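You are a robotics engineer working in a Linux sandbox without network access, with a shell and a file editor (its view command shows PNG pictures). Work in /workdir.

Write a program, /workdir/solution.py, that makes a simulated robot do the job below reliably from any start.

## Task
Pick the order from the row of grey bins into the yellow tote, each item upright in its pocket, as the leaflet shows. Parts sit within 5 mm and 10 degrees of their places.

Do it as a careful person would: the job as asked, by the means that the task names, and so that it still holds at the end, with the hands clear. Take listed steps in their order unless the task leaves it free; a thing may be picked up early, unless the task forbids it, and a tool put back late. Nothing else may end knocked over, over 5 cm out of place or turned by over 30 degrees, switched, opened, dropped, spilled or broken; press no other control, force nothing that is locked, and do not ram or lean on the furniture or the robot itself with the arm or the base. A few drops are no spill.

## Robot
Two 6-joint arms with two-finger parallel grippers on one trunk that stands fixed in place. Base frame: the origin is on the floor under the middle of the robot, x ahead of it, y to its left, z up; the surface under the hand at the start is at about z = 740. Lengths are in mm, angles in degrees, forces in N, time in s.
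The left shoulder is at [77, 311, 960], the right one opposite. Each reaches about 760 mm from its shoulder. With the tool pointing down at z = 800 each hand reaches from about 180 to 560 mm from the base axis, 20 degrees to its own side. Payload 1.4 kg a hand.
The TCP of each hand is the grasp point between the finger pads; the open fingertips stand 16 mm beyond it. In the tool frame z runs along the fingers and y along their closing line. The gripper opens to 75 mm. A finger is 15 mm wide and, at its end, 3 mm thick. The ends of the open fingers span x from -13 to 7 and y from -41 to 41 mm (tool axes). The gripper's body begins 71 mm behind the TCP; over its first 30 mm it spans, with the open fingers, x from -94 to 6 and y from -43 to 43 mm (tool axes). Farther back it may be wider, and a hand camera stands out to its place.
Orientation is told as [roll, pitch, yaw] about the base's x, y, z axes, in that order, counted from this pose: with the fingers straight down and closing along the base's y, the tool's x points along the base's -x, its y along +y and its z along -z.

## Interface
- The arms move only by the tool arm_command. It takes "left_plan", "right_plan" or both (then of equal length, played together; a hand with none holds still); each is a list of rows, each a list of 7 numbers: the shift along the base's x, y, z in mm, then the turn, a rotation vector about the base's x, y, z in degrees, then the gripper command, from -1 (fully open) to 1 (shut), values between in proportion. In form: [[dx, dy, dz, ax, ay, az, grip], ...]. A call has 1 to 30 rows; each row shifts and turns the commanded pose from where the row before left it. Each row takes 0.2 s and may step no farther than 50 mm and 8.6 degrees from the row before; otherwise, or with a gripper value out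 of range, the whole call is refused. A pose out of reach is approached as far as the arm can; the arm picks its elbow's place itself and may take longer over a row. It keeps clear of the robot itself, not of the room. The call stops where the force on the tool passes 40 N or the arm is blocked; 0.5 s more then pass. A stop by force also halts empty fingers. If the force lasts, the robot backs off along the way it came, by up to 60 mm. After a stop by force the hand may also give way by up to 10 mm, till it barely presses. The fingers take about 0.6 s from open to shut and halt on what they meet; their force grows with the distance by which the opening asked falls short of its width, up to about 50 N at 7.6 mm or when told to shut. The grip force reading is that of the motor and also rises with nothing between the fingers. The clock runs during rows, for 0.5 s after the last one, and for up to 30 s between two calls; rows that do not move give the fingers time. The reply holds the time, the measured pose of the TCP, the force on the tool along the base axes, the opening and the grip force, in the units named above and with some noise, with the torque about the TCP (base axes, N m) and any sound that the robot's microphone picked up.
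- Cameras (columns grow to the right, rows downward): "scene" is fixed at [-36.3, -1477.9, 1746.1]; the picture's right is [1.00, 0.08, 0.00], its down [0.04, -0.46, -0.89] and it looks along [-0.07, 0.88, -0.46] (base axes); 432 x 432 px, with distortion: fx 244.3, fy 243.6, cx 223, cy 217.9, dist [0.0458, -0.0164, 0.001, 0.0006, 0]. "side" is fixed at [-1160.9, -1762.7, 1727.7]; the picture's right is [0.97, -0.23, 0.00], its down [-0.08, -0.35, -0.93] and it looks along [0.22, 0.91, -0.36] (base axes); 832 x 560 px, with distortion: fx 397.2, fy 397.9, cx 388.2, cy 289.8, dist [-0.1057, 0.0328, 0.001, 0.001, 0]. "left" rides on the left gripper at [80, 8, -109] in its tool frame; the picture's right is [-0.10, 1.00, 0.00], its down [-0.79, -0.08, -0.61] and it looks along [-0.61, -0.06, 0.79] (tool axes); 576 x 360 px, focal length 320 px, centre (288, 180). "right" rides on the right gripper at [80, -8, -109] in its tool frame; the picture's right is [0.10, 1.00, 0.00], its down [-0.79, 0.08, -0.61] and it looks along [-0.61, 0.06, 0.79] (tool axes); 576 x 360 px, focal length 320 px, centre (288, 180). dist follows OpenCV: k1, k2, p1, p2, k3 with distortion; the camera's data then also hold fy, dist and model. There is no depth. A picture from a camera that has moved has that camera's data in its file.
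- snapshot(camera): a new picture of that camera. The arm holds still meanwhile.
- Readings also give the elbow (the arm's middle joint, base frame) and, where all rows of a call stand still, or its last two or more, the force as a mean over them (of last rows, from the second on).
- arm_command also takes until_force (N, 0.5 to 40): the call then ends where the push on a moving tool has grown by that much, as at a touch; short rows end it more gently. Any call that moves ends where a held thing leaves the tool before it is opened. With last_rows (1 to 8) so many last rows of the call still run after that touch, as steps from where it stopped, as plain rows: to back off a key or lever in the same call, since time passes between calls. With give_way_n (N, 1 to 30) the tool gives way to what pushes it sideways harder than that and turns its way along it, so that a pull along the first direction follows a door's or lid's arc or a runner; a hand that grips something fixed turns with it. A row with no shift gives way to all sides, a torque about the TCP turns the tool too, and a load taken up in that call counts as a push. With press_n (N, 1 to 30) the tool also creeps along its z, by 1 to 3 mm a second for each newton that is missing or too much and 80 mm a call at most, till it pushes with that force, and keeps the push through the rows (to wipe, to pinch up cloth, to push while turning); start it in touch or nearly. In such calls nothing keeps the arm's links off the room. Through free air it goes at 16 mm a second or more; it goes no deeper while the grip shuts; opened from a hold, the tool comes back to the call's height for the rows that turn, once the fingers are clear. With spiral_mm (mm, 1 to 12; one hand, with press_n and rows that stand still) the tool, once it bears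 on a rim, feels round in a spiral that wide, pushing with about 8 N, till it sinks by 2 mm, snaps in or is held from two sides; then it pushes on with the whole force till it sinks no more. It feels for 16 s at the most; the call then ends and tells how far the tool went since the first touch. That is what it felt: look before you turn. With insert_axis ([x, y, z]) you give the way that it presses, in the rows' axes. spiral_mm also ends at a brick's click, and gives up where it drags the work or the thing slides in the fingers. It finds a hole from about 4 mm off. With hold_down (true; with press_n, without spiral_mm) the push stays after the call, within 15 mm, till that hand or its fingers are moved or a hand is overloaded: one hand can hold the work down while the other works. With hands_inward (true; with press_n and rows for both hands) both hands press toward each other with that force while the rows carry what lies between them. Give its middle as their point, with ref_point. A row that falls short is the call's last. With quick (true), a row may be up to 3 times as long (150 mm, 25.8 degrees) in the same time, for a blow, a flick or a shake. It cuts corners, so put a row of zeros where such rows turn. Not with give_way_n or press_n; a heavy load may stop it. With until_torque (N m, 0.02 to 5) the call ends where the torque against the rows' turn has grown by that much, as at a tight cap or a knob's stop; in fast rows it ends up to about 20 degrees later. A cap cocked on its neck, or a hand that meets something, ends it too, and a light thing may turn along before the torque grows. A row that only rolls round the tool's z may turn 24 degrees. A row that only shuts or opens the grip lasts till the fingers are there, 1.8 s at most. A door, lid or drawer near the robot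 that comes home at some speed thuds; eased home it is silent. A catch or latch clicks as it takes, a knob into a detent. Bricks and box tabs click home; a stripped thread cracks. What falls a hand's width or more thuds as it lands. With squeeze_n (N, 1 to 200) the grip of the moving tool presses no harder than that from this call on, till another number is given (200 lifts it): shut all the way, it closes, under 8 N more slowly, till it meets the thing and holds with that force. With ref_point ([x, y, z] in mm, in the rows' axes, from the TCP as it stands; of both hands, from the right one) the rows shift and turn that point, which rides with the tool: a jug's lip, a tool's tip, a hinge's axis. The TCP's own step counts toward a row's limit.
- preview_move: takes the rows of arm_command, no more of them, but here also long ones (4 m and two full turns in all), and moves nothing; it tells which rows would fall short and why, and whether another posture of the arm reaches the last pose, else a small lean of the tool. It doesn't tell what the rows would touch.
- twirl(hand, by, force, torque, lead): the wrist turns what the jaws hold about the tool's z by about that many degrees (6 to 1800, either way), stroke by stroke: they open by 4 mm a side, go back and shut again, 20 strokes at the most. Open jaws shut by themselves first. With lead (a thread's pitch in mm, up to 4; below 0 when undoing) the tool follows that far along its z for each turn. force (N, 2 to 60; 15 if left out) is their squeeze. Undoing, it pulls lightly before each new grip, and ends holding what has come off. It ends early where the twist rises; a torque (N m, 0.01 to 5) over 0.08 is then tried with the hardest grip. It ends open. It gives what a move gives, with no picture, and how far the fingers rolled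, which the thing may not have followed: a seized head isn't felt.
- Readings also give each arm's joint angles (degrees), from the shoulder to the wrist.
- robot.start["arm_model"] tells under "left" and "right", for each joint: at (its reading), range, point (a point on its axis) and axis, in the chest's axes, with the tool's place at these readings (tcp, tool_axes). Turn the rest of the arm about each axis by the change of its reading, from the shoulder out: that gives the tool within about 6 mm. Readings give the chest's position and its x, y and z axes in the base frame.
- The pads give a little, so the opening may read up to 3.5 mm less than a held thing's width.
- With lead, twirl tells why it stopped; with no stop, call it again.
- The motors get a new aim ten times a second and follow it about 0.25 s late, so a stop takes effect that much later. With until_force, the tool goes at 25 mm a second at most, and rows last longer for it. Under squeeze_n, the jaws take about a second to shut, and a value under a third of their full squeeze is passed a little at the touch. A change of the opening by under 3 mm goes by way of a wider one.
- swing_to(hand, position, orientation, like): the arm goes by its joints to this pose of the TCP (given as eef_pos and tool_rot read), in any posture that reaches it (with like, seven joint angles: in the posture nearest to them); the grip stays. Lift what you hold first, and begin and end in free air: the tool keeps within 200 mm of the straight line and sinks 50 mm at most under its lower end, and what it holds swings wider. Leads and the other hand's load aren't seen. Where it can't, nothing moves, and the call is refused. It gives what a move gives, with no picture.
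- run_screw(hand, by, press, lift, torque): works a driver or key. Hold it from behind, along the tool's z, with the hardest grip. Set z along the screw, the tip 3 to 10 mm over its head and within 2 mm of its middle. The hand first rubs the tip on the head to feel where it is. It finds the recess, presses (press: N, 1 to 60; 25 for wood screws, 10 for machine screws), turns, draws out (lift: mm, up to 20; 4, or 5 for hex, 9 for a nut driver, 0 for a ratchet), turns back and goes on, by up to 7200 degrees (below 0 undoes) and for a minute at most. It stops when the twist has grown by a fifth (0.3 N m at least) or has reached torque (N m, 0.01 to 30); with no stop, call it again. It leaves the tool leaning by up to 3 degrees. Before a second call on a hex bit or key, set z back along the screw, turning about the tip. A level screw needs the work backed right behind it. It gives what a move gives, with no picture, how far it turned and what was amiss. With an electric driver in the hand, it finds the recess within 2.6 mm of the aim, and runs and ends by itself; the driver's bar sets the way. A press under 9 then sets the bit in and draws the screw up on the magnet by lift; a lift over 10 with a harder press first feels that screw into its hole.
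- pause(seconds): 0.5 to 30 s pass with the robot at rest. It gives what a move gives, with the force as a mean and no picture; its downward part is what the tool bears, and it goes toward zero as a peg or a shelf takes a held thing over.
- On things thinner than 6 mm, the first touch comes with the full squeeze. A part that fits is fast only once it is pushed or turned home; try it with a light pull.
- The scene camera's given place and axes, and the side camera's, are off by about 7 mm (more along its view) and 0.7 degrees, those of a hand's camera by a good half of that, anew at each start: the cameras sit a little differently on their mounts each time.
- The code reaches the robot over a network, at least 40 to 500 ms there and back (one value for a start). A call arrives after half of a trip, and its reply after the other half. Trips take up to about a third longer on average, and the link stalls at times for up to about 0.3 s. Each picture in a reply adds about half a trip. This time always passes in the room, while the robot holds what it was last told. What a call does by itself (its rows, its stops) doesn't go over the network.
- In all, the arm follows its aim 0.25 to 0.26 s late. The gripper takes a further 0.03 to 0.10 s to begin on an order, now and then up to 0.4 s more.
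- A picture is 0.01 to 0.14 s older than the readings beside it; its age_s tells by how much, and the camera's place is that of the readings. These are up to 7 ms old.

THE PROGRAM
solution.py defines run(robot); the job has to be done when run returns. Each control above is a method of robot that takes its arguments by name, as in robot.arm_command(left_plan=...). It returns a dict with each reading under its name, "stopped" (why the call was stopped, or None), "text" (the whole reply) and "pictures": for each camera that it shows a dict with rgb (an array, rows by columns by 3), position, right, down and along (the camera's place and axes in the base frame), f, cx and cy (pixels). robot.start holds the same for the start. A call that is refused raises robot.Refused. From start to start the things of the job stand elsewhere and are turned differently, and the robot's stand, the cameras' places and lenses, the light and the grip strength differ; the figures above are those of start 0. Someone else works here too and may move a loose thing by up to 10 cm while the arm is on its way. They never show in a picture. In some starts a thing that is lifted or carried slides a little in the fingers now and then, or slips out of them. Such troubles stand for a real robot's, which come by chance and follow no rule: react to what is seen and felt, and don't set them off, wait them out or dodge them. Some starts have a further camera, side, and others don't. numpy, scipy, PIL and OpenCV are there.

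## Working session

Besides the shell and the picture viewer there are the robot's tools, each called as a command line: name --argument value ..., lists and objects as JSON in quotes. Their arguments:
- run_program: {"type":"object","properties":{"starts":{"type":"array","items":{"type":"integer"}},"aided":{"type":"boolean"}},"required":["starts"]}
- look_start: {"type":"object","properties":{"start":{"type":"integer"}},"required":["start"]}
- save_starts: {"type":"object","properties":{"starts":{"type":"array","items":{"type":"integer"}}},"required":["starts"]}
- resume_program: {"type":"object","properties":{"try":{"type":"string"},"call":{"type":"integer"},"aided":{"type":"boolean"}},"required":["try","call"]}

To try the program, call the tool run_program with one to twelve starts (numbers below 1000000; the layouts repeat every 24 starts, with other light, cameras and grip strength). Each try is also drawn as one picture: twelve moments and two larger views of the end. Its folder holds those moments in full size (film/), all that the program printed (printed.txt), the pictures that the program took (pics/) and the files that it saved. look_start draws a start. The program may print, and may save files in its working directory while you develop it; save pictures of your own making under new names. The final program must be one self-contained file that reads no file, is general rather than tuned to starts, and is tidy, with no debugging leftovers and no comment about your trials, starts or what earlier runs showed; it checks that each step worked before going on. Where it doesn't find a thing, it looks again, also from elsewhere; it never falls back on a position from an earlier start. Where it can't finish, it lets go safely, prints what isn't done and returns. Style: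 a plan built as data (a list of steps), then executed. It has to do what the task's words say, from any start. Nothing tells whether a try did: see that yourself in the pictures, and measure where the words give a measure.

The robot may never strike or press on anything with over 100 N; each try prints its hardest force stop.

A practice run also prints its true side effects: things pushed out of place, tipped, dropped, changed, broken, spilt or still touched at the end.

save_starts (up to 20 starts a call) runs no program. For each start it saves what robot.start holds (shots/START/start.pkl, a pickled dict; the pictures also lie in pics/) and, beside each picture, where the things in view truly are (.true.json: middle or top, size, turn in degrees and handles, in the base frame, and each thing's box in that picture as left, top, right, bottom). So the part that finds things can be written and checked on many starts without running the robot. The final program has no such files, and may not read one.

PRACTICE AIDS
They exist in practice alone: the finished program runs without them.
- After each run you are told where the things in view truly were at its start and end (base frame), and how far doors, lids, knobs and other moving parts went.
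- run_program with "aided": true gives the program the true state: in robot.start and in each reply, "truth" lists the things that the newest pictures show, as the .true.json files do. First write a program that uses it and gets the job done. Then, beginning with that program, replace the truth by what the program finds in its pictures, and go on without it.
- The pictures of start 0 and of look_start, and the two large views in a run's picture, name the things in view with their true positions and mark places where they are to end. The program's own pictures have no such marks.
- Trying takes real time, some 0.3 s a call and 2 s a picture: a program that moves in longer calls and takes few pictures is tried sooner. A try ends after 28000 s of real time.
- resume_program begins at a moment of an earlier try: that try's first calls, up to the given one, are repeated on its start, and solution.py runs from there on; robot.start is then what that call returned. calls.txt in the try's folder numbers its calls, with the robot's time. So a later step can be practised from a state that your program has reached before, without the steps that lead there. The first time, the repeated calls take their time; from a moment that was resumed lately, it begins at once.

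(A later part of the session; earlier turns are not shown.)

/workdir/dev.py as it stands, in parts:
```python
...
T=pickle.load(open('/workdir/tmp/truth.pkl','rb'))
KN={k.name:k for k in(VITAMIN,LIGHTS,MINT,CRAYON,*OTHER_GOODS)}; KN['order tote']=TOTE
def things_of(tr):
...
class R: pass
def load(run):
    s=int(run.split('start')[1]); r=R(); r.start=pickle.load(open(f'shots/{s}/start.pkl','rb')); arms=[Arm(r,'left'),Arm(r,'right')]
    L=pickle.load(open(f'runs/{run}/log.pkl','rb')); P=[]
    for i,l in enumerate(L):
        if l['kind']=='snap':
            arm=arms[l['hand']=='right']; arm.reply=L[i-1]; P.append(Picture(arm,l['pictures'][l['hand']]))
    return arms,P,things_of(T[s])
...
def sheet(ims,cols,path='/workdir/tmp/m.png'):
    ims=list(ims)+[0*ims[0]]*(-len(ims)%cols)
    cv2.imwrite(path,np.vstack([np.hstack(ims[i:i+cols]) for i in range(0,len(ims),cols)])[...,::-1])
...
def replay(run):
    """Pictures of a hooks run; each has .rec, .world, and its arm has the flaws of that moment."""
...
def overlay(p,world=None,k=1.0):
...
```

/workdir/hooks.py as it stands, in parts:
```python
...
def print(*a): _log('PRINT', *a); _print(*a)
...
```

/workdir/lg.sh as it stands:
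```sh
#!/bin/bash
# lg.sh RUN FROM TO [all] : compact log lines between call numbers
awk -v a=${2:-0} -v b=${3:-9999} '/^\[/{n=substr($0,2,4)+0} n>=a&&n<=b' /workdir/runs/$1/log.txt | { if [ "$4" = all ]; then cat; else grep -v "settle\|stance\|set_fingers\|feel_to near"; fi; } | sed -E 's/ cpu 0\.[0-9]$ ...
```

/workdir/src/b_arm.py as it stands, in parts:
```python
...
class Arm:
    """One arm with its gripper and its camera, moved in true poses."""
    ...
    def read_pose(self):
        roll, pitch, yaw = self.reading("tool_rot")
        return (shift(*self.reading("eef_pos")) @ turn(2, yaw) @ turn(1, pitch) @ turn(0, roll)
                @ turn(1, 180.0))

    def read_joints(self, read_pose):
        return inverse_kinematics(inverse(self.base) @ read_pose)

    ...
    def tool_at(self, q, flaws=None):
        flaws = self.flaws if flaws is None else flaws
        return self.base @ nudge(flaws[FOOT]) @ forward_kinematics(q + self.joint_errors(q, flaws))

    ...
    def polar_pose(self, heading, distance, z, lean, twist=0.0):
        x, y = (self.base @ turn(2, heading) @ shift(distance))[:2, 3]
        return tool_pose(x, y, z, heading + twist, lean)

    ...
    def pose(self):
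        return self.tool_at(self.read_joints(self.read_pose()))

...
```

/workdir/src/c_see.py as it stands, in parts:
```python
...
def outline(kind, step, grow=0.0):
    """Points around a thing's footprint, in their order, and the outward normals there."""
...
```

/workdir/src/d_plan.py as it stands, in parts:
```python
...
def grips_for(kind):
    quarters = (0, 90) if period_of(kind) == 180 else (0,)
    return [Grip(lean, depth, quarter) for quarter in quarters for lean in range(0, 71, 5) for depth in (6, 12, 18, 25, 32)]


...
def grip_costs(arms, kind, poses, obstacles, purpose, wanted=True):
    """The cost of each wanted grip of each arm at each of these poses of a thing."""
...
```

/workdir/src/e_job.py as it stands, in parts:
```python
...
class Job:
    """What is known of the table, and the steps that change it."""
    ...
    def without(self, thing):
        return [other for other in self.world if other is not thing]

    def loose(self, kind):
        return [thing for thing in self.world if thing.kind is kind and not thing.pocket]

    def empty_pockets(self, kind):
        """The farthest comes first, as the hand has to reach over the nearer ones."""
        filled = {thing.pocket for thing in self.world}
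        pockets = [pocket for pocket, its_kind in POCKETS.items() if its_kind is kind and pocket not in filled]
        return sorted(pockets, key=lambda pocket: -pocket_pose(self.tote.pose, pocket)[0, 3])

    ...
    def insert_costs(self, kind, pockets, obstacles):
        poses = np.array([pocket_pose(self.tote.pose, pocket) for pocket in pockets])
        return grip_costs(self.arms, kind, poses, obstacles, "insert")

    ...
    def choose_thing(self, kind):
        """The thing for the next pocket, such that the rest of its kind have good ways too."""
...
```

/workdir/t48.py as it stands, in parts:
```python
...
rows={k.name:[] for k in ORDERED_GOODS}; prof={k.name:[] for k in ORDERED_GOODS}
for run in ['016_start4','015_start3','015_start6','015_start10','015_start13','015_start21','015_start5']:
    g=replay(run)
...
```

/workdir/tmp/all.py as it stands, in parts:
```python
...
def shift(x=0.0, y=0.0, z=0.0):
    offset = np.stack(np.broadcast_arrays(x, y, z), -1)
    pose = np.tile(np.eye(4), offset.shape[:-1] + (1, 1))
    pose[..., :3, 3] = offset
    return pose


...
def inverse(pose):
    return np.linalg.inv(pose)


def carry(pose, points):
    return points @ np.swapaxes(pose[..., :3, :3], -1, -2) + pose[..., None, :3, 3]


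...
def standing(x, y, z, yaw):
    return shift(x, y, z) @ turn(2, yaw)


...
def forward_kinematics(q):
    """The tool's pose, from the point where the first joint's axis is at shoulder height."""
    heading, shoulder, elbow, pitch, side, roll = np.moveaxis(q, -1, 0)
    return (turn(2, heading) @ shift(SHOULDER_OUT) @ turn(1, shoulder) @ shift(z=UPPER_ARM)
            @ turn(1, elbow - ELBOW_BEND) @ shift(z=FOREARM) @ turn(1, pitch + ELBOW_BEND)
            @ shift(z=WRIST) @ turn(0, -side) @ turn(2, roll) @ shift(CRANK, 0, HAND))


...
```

```bash
cd /workdir && W=190 ./lg.sh 021_start5 167 214 all | grep -v "refresh\|set_fing"; echo; W=190 ./lg.sh 021_start5 418 449 all | grep -v "refresh\|set_fing"
```

```text
[167 256] trace find_tote pic 36 tote match 0.99 n 228 change [-0.1 -0.2 0.4 0. 0. 0.] at [606.9 -45.3 740.4]
[167 256] trace sits_right pic 36 vitamin match 0.80 n 63 change [-1.3 -0.1 -0.9 0.2 -0.3 0.1] at [563.9 -49.4 745.7]
[167 256] fill ========= fairy light box
[170 259] choose_grip (2, 1) right Grip(lean=35, depth=18, quarter=0) True
[170 259] stance take cost 1.2 open 66.0 rise 0.0 [349.7 88.4 816.] hd -21 lean 35 clear [8.8] room 32.3
[175 270] trace aim_at pic 38 fairy l match 0.99 n 71 change [3. -2.9 -2.8 -0.1 0.1 -0.2] at [353.5 90.1 741.2]
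[177 272] settle r miss [1.1 0.8 0.] [-0. -0.5 0.4] F [-2.2, -4.6, -0.9] q [63. 47. 66. 59. -35. 86.]
[179 272] trace aim_at pic 39 fairy l match 1.00 n 70 change [0.2 -0.3 0.1 -0.1 0. -0.] at [353.8 90.2 741.3]
[179 272] settle r miss [0.8 0.7 0.] [-0.1 -0.5 0.4] F [-2.2, -4.6, -0.9] q [63. 47. 66. 59. -35. 86.]
[180 275] feel_to near r miss [0.6 -0.6 1.5] [-0. -0.1 -0.] F [-1.5, -0.3, 0.0] q [63. 50. 72. 51. -34. 85.]
[181 276] settle r miss [0.4 -0.5 0.5] [-0. -0.1 -0.2] F [0.2, -0.4, 0.9] q [63. 50. 72. 51. -34. 85.]
[186 286] held pic 40 match 0.72 tilt 2 [0.8 0.5 0.1 0.1 -0.7 0.]
[187 291] reply stopped in row 9 (right hand): the force on the tool changed by as much as was asked; the commanded pose now lies on the row's line, as far along as t
[188 292] feel_to SHORT 5 r miss [-3.2 -0.6 -3.8] [0.1 0.8 -0.] F [6.9, 2.4, 0.1] q [13. 59. 47. 37. -3. 7.]
[190 292] held pic 41 match 0.77 tilt 1 [0.6 0.2 0.2 0.1 -0.6 0.1]
[190 292] bring_over insert cost 0.2 open 53.0 rise 0.0 [666.2 -177.1 817.7] hd 7 lean 34 clear [17.2] room 21.5
[190 292] trace lower_into pic 41 tote match 0.98 n 86 change [-2.6 4.3 0.7 0. 0. -0.] at [610.8 -42.1 741.1]
[194 298] settle r miss [-3. -1. -5.5] [-0. 0.9 0.1] F [2.5, 0.4, -0.2] q [13. 62. 43. 38. -3. 8.]
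[196 298] trace lower_into pic 42 tote match 1.00 n 85 change [-1.3 0.3 -0.2 -0. 0. 0.1] at [610.9 -40.8 740.9]
[200 303] settle r miss [-0.8 -0.5 -1.5] [-0.1 0.4 -0.1] F [1.1, 0.3, -1.4] q [13. 62. 42. 39. -3. 8.]
[201 305] feel_to near r miss [-0.5 0.2 3.9] [-0.1 -0.1 -0.1] F [5.3, 1.4, 7.0] q [14. 62. 46. 35. -3. 8.]
[202 307] reply stopped in row 4 (right hand): the force on the tool changed by as much as was asked; the commanded pose now lies on the row's line, as far along as t
[203 309] feel_to SHORT 18 r miss [13.9 2.4 11.9] [-0.2 -3.7 0.1] F [3.0, 0.2, 6.2] q [13. 63. 49. 28. -3. 7.]
[203 309] lower_into True
[204 310] insert True
[209 325] trace find_tote pic 43 tote match 0.97 n 243 change [-5.1 1.2 -0.1 0. -0.1 0.3] at [607.5 -40.1 739.9]
[209 325] trace sits_right pic 43 fairy l match 0.14 n 12 change [-1.2 6.1 5.9 -1. -0.9 -0.] at [674. -169.2 752.3]
[212 328] trace sits_right pic 44 fairy l match 0.29 n 24 change [-3.3 -6.1 -3.1 1.4 0. -0.2] at [661.6 -168.8 743.3]

[419 665] held pic 78 match 0.76 tilt 8 [3.9 0.3 -3.8 -0.4 -0.6 0.4]
[420 672] reply stopped in row 27 (right hand): the force on the tool changed by as much as was asked; the commanded pose now lies on the row's line, as far along as 
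[421 678] feel_to near r miss [1.5 0.4 3.5] [1.3 -0.7 -0.6] F [-7.9, -1.8, -1.5] q [16. 64. 34. 72. 30. -77.]
[423 678] held pic 79 match 0.83 tilt 2 [4.1 0.3 -1.3 -0.1 -1.9 0.4]
[423 678] bring_over insert cost 3.0 open 37.0 rise 0.0 [575.7 -117.5 808.9] hd 97 lean 29 clear [16.7] room 9.4
[423 678] trace lower_into pic 79 tote match 0.93 n 40 change [-0. 2.9 -1.7 -0. 0. 0.] at [611.8 -41.9 738.9]
[431 710] settle r miss [1.5 0.9 4.8] [1.7 -0.1 -1.] F [-5.6, -2.4, -1.5] q [17. 65. 34. 71. 28. -77.]
[432 712] reply stopped in row 5 (right hand): the force on the tool changed by as much as was asked; the commanded pose now lies on the row's line, as far along as t
[433 714] feel_to SHORT 7 r miss [0.8 0.6 6.5] [0.4 -0.2 -0.2] F [-8.7, -1.6, 6.2] q [16. 68. 32. 72. 28. -77.]
[434 716] reply stopped in row 4 (right hand): the force on the tool changed by as much as was asked; the commanded pose now lies on the row's line, as far along as t
[435 720] feel_to SHORT 15 r miss [-3.2 10.6 9.9] [-0.3 -3.2 -0.2] F [-0.5, 4.4, 8.7] q [17. 67. 39. 66. 32. -77.]
[435 720] lower_into True
[436 721] insert True
[443 749] trace find_tote pic 80 tote match 0.95 n 88 change [-1.2 -0.3 0.5 0.1 -0. 0.2] at [608.5 -41.1 740.5]
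[443 749] trace sits_right pic 80 crayon match 0.17 n 17 change [-6.9 2. 4.2 -0.7 -2.1 -0.4] at [575.9 -108. 750.8]
[446 752] trace sits_right pic 81 crayon match 0.18 n 14 change [-8.5 4.2 4.1 -1.6 -0.8 0.4] at [577.9 -106.2 750.7]
[449 756] trace sits_right pic 82 crayon match 0.15 n 13 change [-1.7 3.5 3.5 -0.8 -1.4 -0.1] at [578.1 -112.9 750.1]
[449 756] PRINT put crayon box 2 into its pocket: the crayon box does not stand in its pocket
```

```bash
cd /workdir && cat > t50.py <<'EOF'
from dev import *
rows=[]
for run in ['015_start0','015_start10','015_start13','015_start21','015_start3','015_start6','016_start4','021_start5','021_start8','021_start17','021_start1']:
    g=replay(run); s=int(run.split('start')[1]); ty=[t for t in T[s] if t['name']=='order tote'][0]
    r=g.d['rec'][20]; tote=r['world'][0][1]
    if run in('021_start8','021_start17','021_start1'): ty=[t for t in r['truth'] if t['name']=='order tote'][0]; tote=g.d['rec'][21]['world'][0][1]
    G=standing(*ty['centre'][:2],740,ty['yaw'])@inverse(tote); G=shift(*(np.array([*ty['centre'][:2],740])-tote[:3,3]))
    st=R(); st.start=pickle.load(open(f'shots/{s}/start.pkl','rb'))
    for n,a in g.arms.items():
        q0=Arm(st,n); q0=q0.read_joints(q0.read_pose())
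        out=[]
        for q in (q0, a.read_joints(a.polar_pose(-a.side*20,370,800,0)), a.read_joints(a.polar_pose(-a.side*20,500,800,45))):
            out.append((G@a.tool_at(q))[:3,3]-(a.base@forward_kinematics(q))[:3,3])
        print(run[4:],n[0],a.flaws[:6],'c',a.flaws[10:13]+G[:3,3],'tip err start',out[0],'down',out[1],'lean45',out[2])
EOF
python3 t50.py
```

```text
start0 l [ 0.   0.7  0.9  4.9  1.1 -2.6] c [17.9 -2.7 -5.3] tip err start [ -0.4 -12.7  -0.1] down [-0.6  6.8 -0.9] lean45 [  0.    6.8 -18. ]
start0 r [ 0.4  0.3  0.6  2.4 -1.8  0.4] c [ 9.4  1.9 -2.9] tip err start [ 2.4 -5.9 -0.8] down [ 0.6 -4.1 -0.5] lean45 [ 0.2 -3.4 -9.2]
start10 l [-0.5  0.4  0.4 -3.7  0.5  2.9] c [-15.    0.5   0.2] tip err start [-0.1 10.1  0.6] down [ 1.2 -3.6 -0.7] lean45 [-3.3 -3.2 10.6]
start10 r [ 0.1  0.2  0.8 -1.4 -1.6  1.8] c [-7.   3.8  0.7] tip err start [-1.3  2.7  0. ] down [-1.8  1.7 -0.1] lean45 [-3.8  1.1  3.4]
start13 l [ 0.4 -0.3  0.2  0.2 -0.3 -4.7] c [-0.4 -0.3 -4.9] tip err start [-3.1 -5.  -2.7] down [-1.5 -1.  -0.5] lean45 [-3.3  0.5 -1.5]
start13 r [ 0.1 -0.1 -0.2 -2.6  2.   2.3] c [-8.7 -9.  -2.5] tip err start [-2.5  4.4 -0.6] down [ 1.2  1.5 -1. ] lean45 [-2.2  0.7  7.5]
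start21 l [-0.3  0.3 -0.7 -2.5  0.6 -1. ] c [-11.7   0.5  -0. ] tip err start [-3.5  6.8  0.7] down [-0.4 -3.2  0.2] lean45 [-3.7 -2.6  7.8]
start21 r [-0.3 -0.6  2.9 -1.   0.9  1. ] c [-0.7 -0.9 -3.8] tip err start [-1.8  0.2 -2.6] down [-2.2 -1.5 -1.9] lean45 [-4.2 -3.  -0.6]
start3 l [-0.1  0.6 -1.2 -2.6  0.3 -4. ] c [-13.1   1.6   0.9] tip err start [-1.1 -3.9  1.3] down [-0.9 -4.6  0.8] lean45 [-4.2 -3.7  9.1]
start3 r [-0.5 -1.   1.1 -0.3  1.3  1. ] c [-1.  -1.  -4.7] tip err start [-1.7  0.  -2.6] down [-1.2 -0.7 -2.2] lean45 [-2.5 -2.4 -1.7]
start6 l [ 0.4  0.9  0.5  2.6  0.8 -0.1] c [ 5.6 -4.2 -3.7] tip err start [-4.9 -4.5 -0.4] down [-2.   4.6 -1.6] lean45 [ -1.5   5.4 -10.5]
start6 r [-0.3 -0.1  0.5  0.5  2.1  4.2] c [ 4.3 -9.7 -4.2] tip err start [ 4.7 -1.2 -4.1] down [ 0.2 -4.3 -0.9] lean45 [-0.8 -5.4 -2.7]
start4 l [-0.4  0.9  0.3  2.  -2.2 -9.4] c [ 9.2 16.1 -4.2] tip err start [ 6.8 -1.9 -2.3] down [-3.   5.1 -1.6] lean45 [-4.4  4.8 -8.8]
start4 r [ 0.3 -0.  -0.1  2.9 -1.2  2.3] c [ 9.7 -0.2 -7.3] tip err start [-0.6 -4.  -0.8] down [ 0.9 -3.5 -0.6] lean45 [ 0.4 -3.  -9.3]
start5 l [-1.6  1.4 -0.8 -6.8  2.  -1. ] c [-32.3  10.9   6. ] tip err start [ 1.  24.1  5.2] down [-2.8 -5.4 -2.4] lean45 [-10.2  -6.6  18.5]
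start5 r [-0.5  0.5  0.9  3.   0.  -3. ] c [ 8.3  6.3 -3.2] tip err start [-1.9 -2.  -0. ] down [-1.6 -3.2 -1.2] lean45 [ -1.   -4.3 -11.8]
start8 l [-0.3  0.2  0.1  1.2  1.4  0.7] c [20.7 -0.2 -3.2] tip err start [14.2 -0.9 -0.9] down [16.1  5.3 -1.8] lean45 [15.3  4.8 -6.7]
start8 r [ 0.3  0.3 -0.5  0.8 -0.8 -0.7] c [20.2  1.6 -3.5] tip err start [14.9 -1.5 -1.7] down [16.6 -2.1 -0.9] lean45 [15.5 -1.7 -4.4]
start17 l [-0.   0.1 -1.7  1.7 -0.1  1.4] c [31.   0.2 -5.7] tip err start [24.9 -2.  -0.9] down [28.8  2.7  0.8] lean45 [28.5  2.8 -3.3]
start17 r [ 0.4  0.2 -1.1 -0.  -1.4 -1.2] c [23.3  3.8 -4.3] tip err start [22.9 -0.4 -0.9] down [28.5  2.6  0.2] lean45 [26.8  3.   1.4]
start1 l [-0.3 -0.4 -0.8 -1.5  0.1  2.1] c [-7.  -0.8 -1.9] tip err start [-1.8  4.2  1. ] down [ 1.1 -2.8 -0.3] lean45 [-1.6 -2.6  4.6]
start1 r [-0.5  0.3  1.9  1.3  0.3 -6.4] c [ 6.6  4.7 -1.9] tip err start [-2.7  2.1 -3.8] down [-1.8 -6.3 -3.3] lean45 [ -2.1  -7.6 -10.4]
```

```bash
cd /workdir && cat > t50.py <<'EOF'
from dev import *
D=[]
for run in ['015_start0','015_start10','015_start13','015_start21','015_start3','015_start6','016_start4','021_start5','021_start8','021_start17','021_start1']:
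    g=replay(run); s=int(run.split('start')[1]); ty=[t for t in T[s] if t['name']=='order tote'][0]
    tote=g.d['rec'][20]['world'][0][1] if s not in (8,17,1) else None
    if tote is None:
        import re; l=[l for l in open(f'runs/{run}/log.txt') if 'calibrate' in l][-1]; tote=shift(*map(float,re.findall(r'[-\d.]+',l[l.rindex('['):])),740)
    G=shift(*(np.array([*ty['centre'][:2],740])-tote[:3,3]))
    D+=[(a,G) for a in g.arms.values()]
def errs(p):
    o=[]
    for a,G in D:
        q=a.read_joints(a.polar_pose(-a.side*p[0],p[1],p[2],p[3],-a.side*p[4])); o.append((G@a.tool_at(q))[:3,3]-(a.base@forward_kinematics(q))[:3,3])
    return np.array(o)
r=least_squares(lambda p:np.r_[(errs(p)-errs(p).mean(0)).ravel(),0.003*(p-[0,370,800,0,0])],[0,370,800,0,0.],x_scale=[10,100,100,10,10]); print(r.x); e=errs(r.x); print(e.mean(0),e.std(0)); print(e.T)
for p in ([0,370,800,0,0],[0,300,800,0,0],[0,400,900,0,0],[0,300,960,0,0]): e=errs(p); print(p,e.mean(0),e.std(0))
EOF
python3 t50.py
```

```text
[  5.3 378.9 959.1  -1.8  -1.1]
[-0.7 -0.5 -0.4] [1.4 1.4 0.9]
[[-1.5 -0.1  1.3 -1.9 -2.6  2.  -1.1 -1.  -1.2 -1.4 -3.6  1.2  0.5 -1.4  1.  -2.8  0.1  0.1 -0.9 -0.5 -0.3 -1.2]
 [ 0.4 -1.5 -0.5  1.5 -2.2  0.4 -1.3  0.4 -2.5  0.1  1.3 -2.8  0.9 -1.1  1.1 -0.4  1.1 -1.1 -0.3 -0.1 -1.5 -3.2]
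 [ 0.4 -0.3 -0.6  0.1 -0.2 -0.3  0.2 -1.3  0.8 -1.6 -0.7 -0.6 -0.7 -0.3 -2.  -0.7 -0.4  0.   1.1  0.1  0.6 -2.7]]
[0, 370, 800, 0, 0] [-0.2 -0.  -0.4] [2.5 1.6 1.1]
[0, 300, 800, 0, 0] [ 0.   0.2 -0.2] [2.9 2.  1. ]
[0, 400, 900, 0, 0] [-0.5 -0.2 -0.4] [1.8 1.3 1. ]
[0, 300, 960, 0, 0] [-0.7 -0.1  0. ] [1.8 1.8 1. ]
```

```bash
cd /workdir && grep -h "sits_right" runs/021_start{5,8,17}/log.txt | sed -E 's/.*pic ([0-9]+) (...).* match ([0-9.]+) n ([0-9]+) change (\[[^]]*\]).*/\1 \2 \3 n\4 \5/; s/ +/ /g' | paste - - - | cut -c1-190; echo; grep -h -B1 "\] lower_into" runs/021_start{8,17,1}/log.txt | grep feel_to | sed -E 's/ +/ /g; s/ cpu.*//' | cut -c10-130; echo; W=200 ./lg.sh 021_start1 76 104 all | grep -v "settle\|reply"; W=200 ./lg.sh 021_start1 190 196
```

```text
25 vit 0.86 n76 [-0.9 -0.8 -2. -0.3 0.3 -0.2]	31 vit 0.95 n84 [-0.4 -0.4 -2.4 -0.4 0.5 -0.4]	36 vit 0.80 n63 [-1.3 -0.1 -0.9 0.2 -0.3 0.1]
43 fai 0.14 n12 [-1.2 6.1 5.9 -1. -0.9 -0. ]	44 fai 0.29 n24 [-3.3 -6.1 -3.1 1.4 0. -0.2]	45 fai 0.33 n33 [-2.7 -6.2 -2.3 2.2 -1.5 -1.6]
54 fai 1.00 n99 [-1.8 2.1 -3.6 0.2 0.1 0. ]	59 min 0.97 n31 [-3.6 -1.8 -0.5 0.1 1.3 0.3]	65 min 0.86 n75 [ 1.2 0.8 -2.3 -0.9 0.2 -0.1]
70 min 1.00 n33 [-1.4 0.1 -1.7 0.2 -0.1 0.2]	75 cra 0.97 n71 [ 0.7 3.9 -3.7 1.6 0.4 0.3]	80 cra 0.17 n17 [-6.9 2. 4.2 -0.7 -2.1 -0.4]
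81 cra 0.18 n14 [-8.5 4.2 4.1 -1.6 -0.8 0.4]	82 cra 0.15 n13 [-1.7 3.5 3.5 -0.8 -1.4 -0.1]	28 vit 1.00 n88 [-0.4 0.3 -2.4 -0.4 0.5 -0.1]
33 vit 1.00 n88 [-1.2 1.1 -2.9 -0.3 0.7 -0. ]	39 vit 1.00 n75 [ 0.9 0.4 -1. -0.4 0.2 0.1]	45 fai 0.96 n95 [-1.6 2.3 -3.2 -0.3 0.1 -0.5]
54 fai 0.87 n73 [-1.1 0.6 -2.4 -1. 0.2 0.5]	59 min 0.80 n49 [-0.2 0.8 -1.7 0.4 0.3 0.2]	64 min 0.87 n76 [-1.2 -2. -0.1 -1. 0.9 -1.2]
69 min 0.89 n74 [-0.9 -3.2 -1.8 -1.9 0.7 -0.3]	74 cra 0.97 n91 [-0.4 5.4 -2.2 2. -0. -0.2]	83 cra 0.97 n85 [-2.2 4. -2.2 1.5 -0.1 -0.5]
43 vit 0.82 n72 [ 1. 1.2 -2.5 0.3 0.2 0.2]	48 vit 0.84 n74 [-2.1 1.8 -2.9 0.1 0.9 0.5]	54 vit 0.80 n63 [ 0.2 -0.8 -1. -0.4 0.5 -0.1]
60 fai 0.98 n97 [-1.3 1.7 -3.3 -0.5 0.3 0.1]	65 fai 0.85 n71 [-2. -0.3 -1.6 -0.5 0.4 0.5]	70 min 0.73 n30 [-3.3 -1.6 -0.8 -0.4 0.7 0.2]
76 min 0.75 n65 [-1.1 -2.9 0.7 -0.9 0.5 -0.7]	82 min 0.84 n72 [ 0.6 -2.9 -1.8 -2.2 -0.1 -0.6]	88 cra 0.98 n87 [ 1.1 3.5 -2.4 1.2 0.1 -0.2]
94 cra 0.97 n85 [-2.1 2.1 -1.9 1.1 -0.1 0.1]		

 feel_to near l miss [-0.1 -0.8 1.2] [ 0.1 0.3 -0. ] F [-1.7, -0.5, -0.1] q [-16. 70. 47. 7. -8. 3.]
 feel_to near l miss [-0.4 -0.6 1.9] [ 0.1 -0.1 0.1] F [-0.2, 0.5, 0.8] q [ -8. 69. 50. 13. -21. 16.]
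 feel_to near l miss [ 0.3 -0.1 -0.3] [ 0. -0.2 -0.1] F [-0.6, -0.1, 1.6] q [-30. 58. 65. 7. 18. -19.]
 feel_to near r miss [ 0.6 -0.6 1.1] [0.1 0.1 0. ] F [0.8, -0.2, 1.5] q [18. 73. 42. 3. -9. 7.]
 feel_to near r miss [-0.3 0.6 1.9] [-0.1 -0.2 0.1] F [1.2, 0.1, 0.9] q [ 25. 73. 46. -5. -16. 10.]
 feel_to near l miss [ 0.9 -0.8 1.4] [-0. -0.4 0.1] F [-3.4, 1.0, 1.0] q [-19. 71. 50. -8. -14. 5.]
 feel_to near l miss [ 1.6 -0. 0.8] [-0.1 -0.4 0.1] F [-0.6, -0.2, 0.4] q [-16. 56. 68. 14. -20. 18.]
 feel_to near l miss [ 0. -0.5 -0. ] [-0. -0. 0.] F [1.8, 0.1, 0.9] q [-14. 55. 68. 21. -1. -1.]
 feel_to near r miss [-1.3 -0.8 0.6] [-0.1 -0.3 0.1] F [0.0, 0.4, 1.3] q [ 19. 52. 74. 3. -10. 10.]
] feel_to near r miss [0.8 0.3 1.2] [-0. -0.1 0.1] F [0.8, 0.3, 0.7] q [ 26. 59. 61. 13. -14. 15.]
 feel_to near l miss [ 0.9 -0.8 2.2] [-0.4 -0.3 -0. ] F [3.0, -1.1, 0.1] q [-24. 72. 46. -2. 13. -8.]
 feel_to near l miss [0.7 0.4 0.5] [-0. -0.2 0.1] F [1.6, -0.5, 1.5] q [-13. 71. 50. 2. -13. 8.]
 feel_to SHORT 5 l miss [-0.1 0.2 5.3] [-0.1 -0.2 -0.1] F [0.1, 0.2, 1.5] q [-34. 66. 50. 15. 19. -18.]
 feel_to near r miss [ 0.8 -0.2 0.6] [ 0. 0.1 -0.1] F [3.4, 0.6, 3.1] q [ 13. 68. 51. 6. -10. 9.]
 feel_to near r miss [ 1.4 -0.9 1. ] [ 0.2 0. -0. ] F [2.2, 1.2, 0.4] q [ 20. 71. 46. 4. -16. 12.]
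 feel_to near r miss [0.9 0. 2.2] [-0. -0.3 0.2] F [0.8, -0.4, 0.5] q [ 25. 74. 44. -2. -12. 8.]
 feel_to near l miss [ 0.4 -1.1 1.9] [ 0.1 -0.3 0.1] F [1.4, -1.6, 0.5] q [-24. 61. 60. 15. -4. 2.]
 feel_to near l miss [ 1.8 -0. 1.1] [-0.1 -0.6 -0.1] F [-0.5, 0.7, 2.1] q [-20. 51. 83. -8. 8. -8.]
 feel_to near r miss [0.5 1.4 1. ] [-0.1 -0.4 0.1] F [1.1, -0.1, 1.3] q [15. 51. 80. 3. -9. 12.]
 feel_to near r miss [0.1 0.4 0.8] [-0. -0.2 0.1] F [0.2, 0.3, 0.8] q [ 22. 60. 55. 27. -12. 18.]
 feel_to near l miss [ 0.8 -1.3 0.9] [ 0.1 -0.7 0. ] F [-1.0, -0.2, 1.9] q [-7. 58. 74. -6. -2. -2.]
 feel_to SHORT 6 l miss [ 1.2 -0.6 5.4] [ 0.1 -0.5 0.1] F [-6.9, 0.1, 7.4] q [-1. 63. 55. 19. -5. 3.]
 feel_to near l miss [ 0.6 -0.3 0.8] [ 0. -0. -0.] F [-1.1, 1.0, 0.5] q [-17. 46. 87. 2. 6. -9.]

[77 104] trace calibrate_on pic 1 tote match 0.96 n 132 change [0.7 4.2 -3.3 0.3 0.3 0.2] at [672.7 139.7 736.7]
[77 104] trace calibrate_on pic 2 tote match 1.00 n 288 change [-1.1 0.6 -0.3 0.1 0.2 0.2] at [669.1 141.5 739.7]
[77 104] trace calibrate_on pic 3 tote match 0.91 n 227 change [1.2 1.1 -0.7 -0.1 0.1 -0.2] at [669.6 139.2 739.3]
[77 104] trace calibrate_on pic 4 tote match 0.99 n 407 change [0.2 -0.9 0.8 -0.1 0.1 0.1] at [667.6 140.1 740.8]
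[77 104] trace calibrate_on pic 5 tote match 0.98 n 182 change [0.2 0.2 -0.2 0. 0.2 0.1] at [668.7 140.1 739.8]
[77 104] trace calibrate_on pic 6 tote match 0.86 n 247 change [-0.8 0.1 -0. -0. 0.2 0.3] at [668.6 141.2 740.]
[77 104] trace calibrate_on pic 7 tote match 0.00 n 0 change [0. -0. 0. 0. 0. 0.] at [668.5 140.4 740.]
[77 104] trace calibrate_on pic 8 tote match 0.80 n 28 change [6.7 0.9 -0.1 -1.4 -1. -0.5] at [669.5 133.7 739.9]
[77 104] trace calibrate_on pic 9 tote match 0.96 n 120 change [-3.4 4.4 -3.1 0.3 0.2 0.] at [672.9 143.8 736.9]
[77 104] trace calibrate_on pic 10 tote match 0.97 n 340 change [-0.1 -0.1 0. 0. -0. 0.1] at [668.4 140.5 740.]
[77 104] trace calibrate_on pic 11 tote match 0.91 n 21 change [-1.9 0.5 0.7 0.5 1.9 1.5] at [669. 142.3 740.7]
[77 104] trace calibrate_on pic 12 tote match 0.98 n 164 change [-2.5 8.1 -5.6 0.6 0.1 -0.3] at [676.6 142.9 734.4]
[77 104] trace calibrate_on pic 13 tote match 0.98 n 237 change [1.7 3.7 1.4 0.2 0.1 -0.4] at [672.2 138.7 741.4]
[77 104] trace calibrate_on pic 14 tote match 0.99 n 276 change [-1.7 0. -0. 0.1 0.1 0.1] at [668.5 142.1 740.]
[77 104] trace calibrate_on pic 15 tote match 0.94 n 262 change [0.5 0.4 1.7 0.2 0. -0.2] at [668.9 139.9 741.7]
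[77 104] trace calibrate_on pic 16 tote match 0.97 n 181 change [7.1 -1.6 1.6 -0.2 0.2 0.3] at [666.9 133.3 741.6]
[77 104] trace calibrate_on pic 17 tote match 0.98 n 359 change [0. -0.2 2.2 0.2 0.1 0.2] at [668.3 140.3 742.2]
[77 104] trace calibrate_on pic 18 tote match 0.99 n 315 change [3.5 -2. 3.3 0.1 0.1 -0.1] at [666.6 136.9 743.3]
[77 104] trace calibrate_on pic 19 tote match 1.00 n 226 change [0.5 -1.6 1.3 -0.1 0.2 0.2] at [666.9 139.8 741.3]
[77 104] trace calibrate_on pic 20 tote match 0.84 n 184 change [-0.3 -2. -1.2 -0.6 0.2 0.1] at [666.5 140.6 738.8]
[77 104] calibrate 11 1:0.2 2:0.3 3:0.2 4:0.2 5:0.2 6:0.2 9:0.2 10:0.1 12:0.2 13:0.3 14:0.2 15:0.2 16:0.3 17:0.2 18:0.7 19:0.2 20:0.2 [667.1 140.8]
[77 104] take_stock tot(667,141,-90|0.00) bin(402,290,93|0.00) bin(462,12,87|0.00) bin(432,520,108|0.00) bin(425,-202,90|0.00) vit(460,463,4|1.17) cha(460,-248,94|0.99) zin(387,548,8|0.97) vit(468,566
[77 104] get_bearings 
 [-0.32, -0.41, -0.81, -1.47, 0.06, 2.09, 0.04, 0.14, 0.39, 0.23, -6.81, -2.71, -1.33, 0.3, -0.46, -0.0, 0.31, -2.17, 6.08, 0.56, -0.46, 0.32]
 [-0.49, 0.25, 1.93, 1.3, 0.25, -6.41, 0.06, -0.2, 0.45, -0.33, 6.8, 2.72, -1.24, 0.24, -0.89, -0.0, 5.57, 2.06, -0.36, 0.58, -0.77, 0.54]
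 cpu 23.1
[77 104] hardest_pocket 10.302397009877717
[77 104] pull_tote 31.0 cost 1.4 open 0.0 rise 0.0 [587.5 300.2 791.5] hd 0 lean 20 clear [33.2] room 27.5 cost 3.8 open 0.0 rise 0.0 [589.2 -11.1 791.5] hd 45 lean 30 clear [27.4] room 10.9
[83 132] feel_to near l miss [-0.4 1.4 1.3] [-0.1 0.4 0.1] F [-1.1, -0.3, 2.7] q [1. 60. 57. 45. -0. -2.]
[90 148] feel_to SHORT 5 r miss [1.1 0.5 4.8] [0.3 -0.4 -0.] F [-2.8, -1.8, 1.3] q [28. 68. 41. 39. 9. -9.]
[101 180] trace find_tote pic 21 tote match 0.99 n 411 change [-0.2 10.1 0.6 0.1 0.1 0.9] at [648.2 141. 740.6]
[101 180] hardest_pocket 4.940536278076706
[101 180] fill ========= vitamin jar
[104 183] refresh vit(715,450,-0|0.90) loose 10
[104 183] choose_grip (-1, 1) left Grip(lean=55, depth=18, quarter=0) True
[104 183] stance take cost 0.2 open 66.0 rise 0.0 [715.3 450.2 808.] hd 10 lean 55 clear [20.4] room 21.3
[193 324] trace find_tote pic 36 tote match 0.99 n 299 change [-0.7 0.3 -0.3 -0. 0.1 0.1] at [647.9 140.8 739.7]
[193 324] trace sits_right pic 36 vitamin match 0.88 n 74 change [-0.7 -1.3 -0.4 -0.1 0.4 -0.3] at [603.7 140.5 745.6]
[193 324] fill ========= fairy light box
[196 328] refresh fai(413,345,12|0.80) fai(368,258,47|0.79) loose 7
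[196 328] PRINT put fairy light box 1 into its pocket: there is no way to bring the fairy light box into its pocket
```

```bash
cd /workdir && cat > t51.py <<'EOF'
from dev import *
g=replay(sys.argv[1]); p=g(int(sys.argv[2])); kind=KN[sys.argv[3]]
job=Job.__new__(Job); job.arms=list(g.arms.values()); job.world=p.world; job.tote=job.world[0]
job.surface=cv2.convexHull(np.concatenate([carry(t.pose,outline(t.kind,20.)[0])[:,:2] for t in job.world]).astype('f4'))
G=grips_for(kind)
def sh(c):
    for a,cs in zip('lr',c):
        o=np.argsort(cs)[:5]; print('  ',a,[(tuple(G[i]),round(float(cs[i]),1)) for i in o if np.isfinite(cs[i])])
for t in job.loose(kind): print('take',t.xy,t.yaw); sh(grip_costs(job.arms,kind,t.pose[None],job.without(t),'take')[0])
for pk in job.empty_pockets(kind): print('insert',pk); sh(job.insert_costs(kind,[pk],job.world)[0])
print(job.choose_thing(kind)[0].xy)
sheet([overlay(p)],1)
EOF
python3 t51.py 021_start1 37 "fairy light box"
```

```text
take [413.5 345.1] 11.751186882156277
   l [((5, 25, 0), 0.5), ((10, 25, 0), 0.5), ((0, 25, 0), 0.6), ((15, 25, 0), 0.6), ((15, 32, 0), 0.6)]
   r []
take [368.6 257.2] 47.56453688545269
   l [((40, 12, 0), 2.8), ((45, 12, 0), 2.9), ((50, 12, 0), 3.0), ((35, 12, 0), 3.0), ((55, 12, 0), 3.1)]
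   r [((70, 12, 0), 2.2), ((65, 12, 0), 2.2), ((60, 12, 0), 2.3), ((55, 12, 0), 2.3), ((50, 12, 0), 2.3)]
insert (2, 1)
   l []
   r []
insert (1, 1)
   l [((55, 6, 0), 6.2), ((55, 12, 0), 6.5), ((55, 18, 0), 7.8), ((60, 6, 0), 10.0)]
   r []
[413.5 345.1]
```

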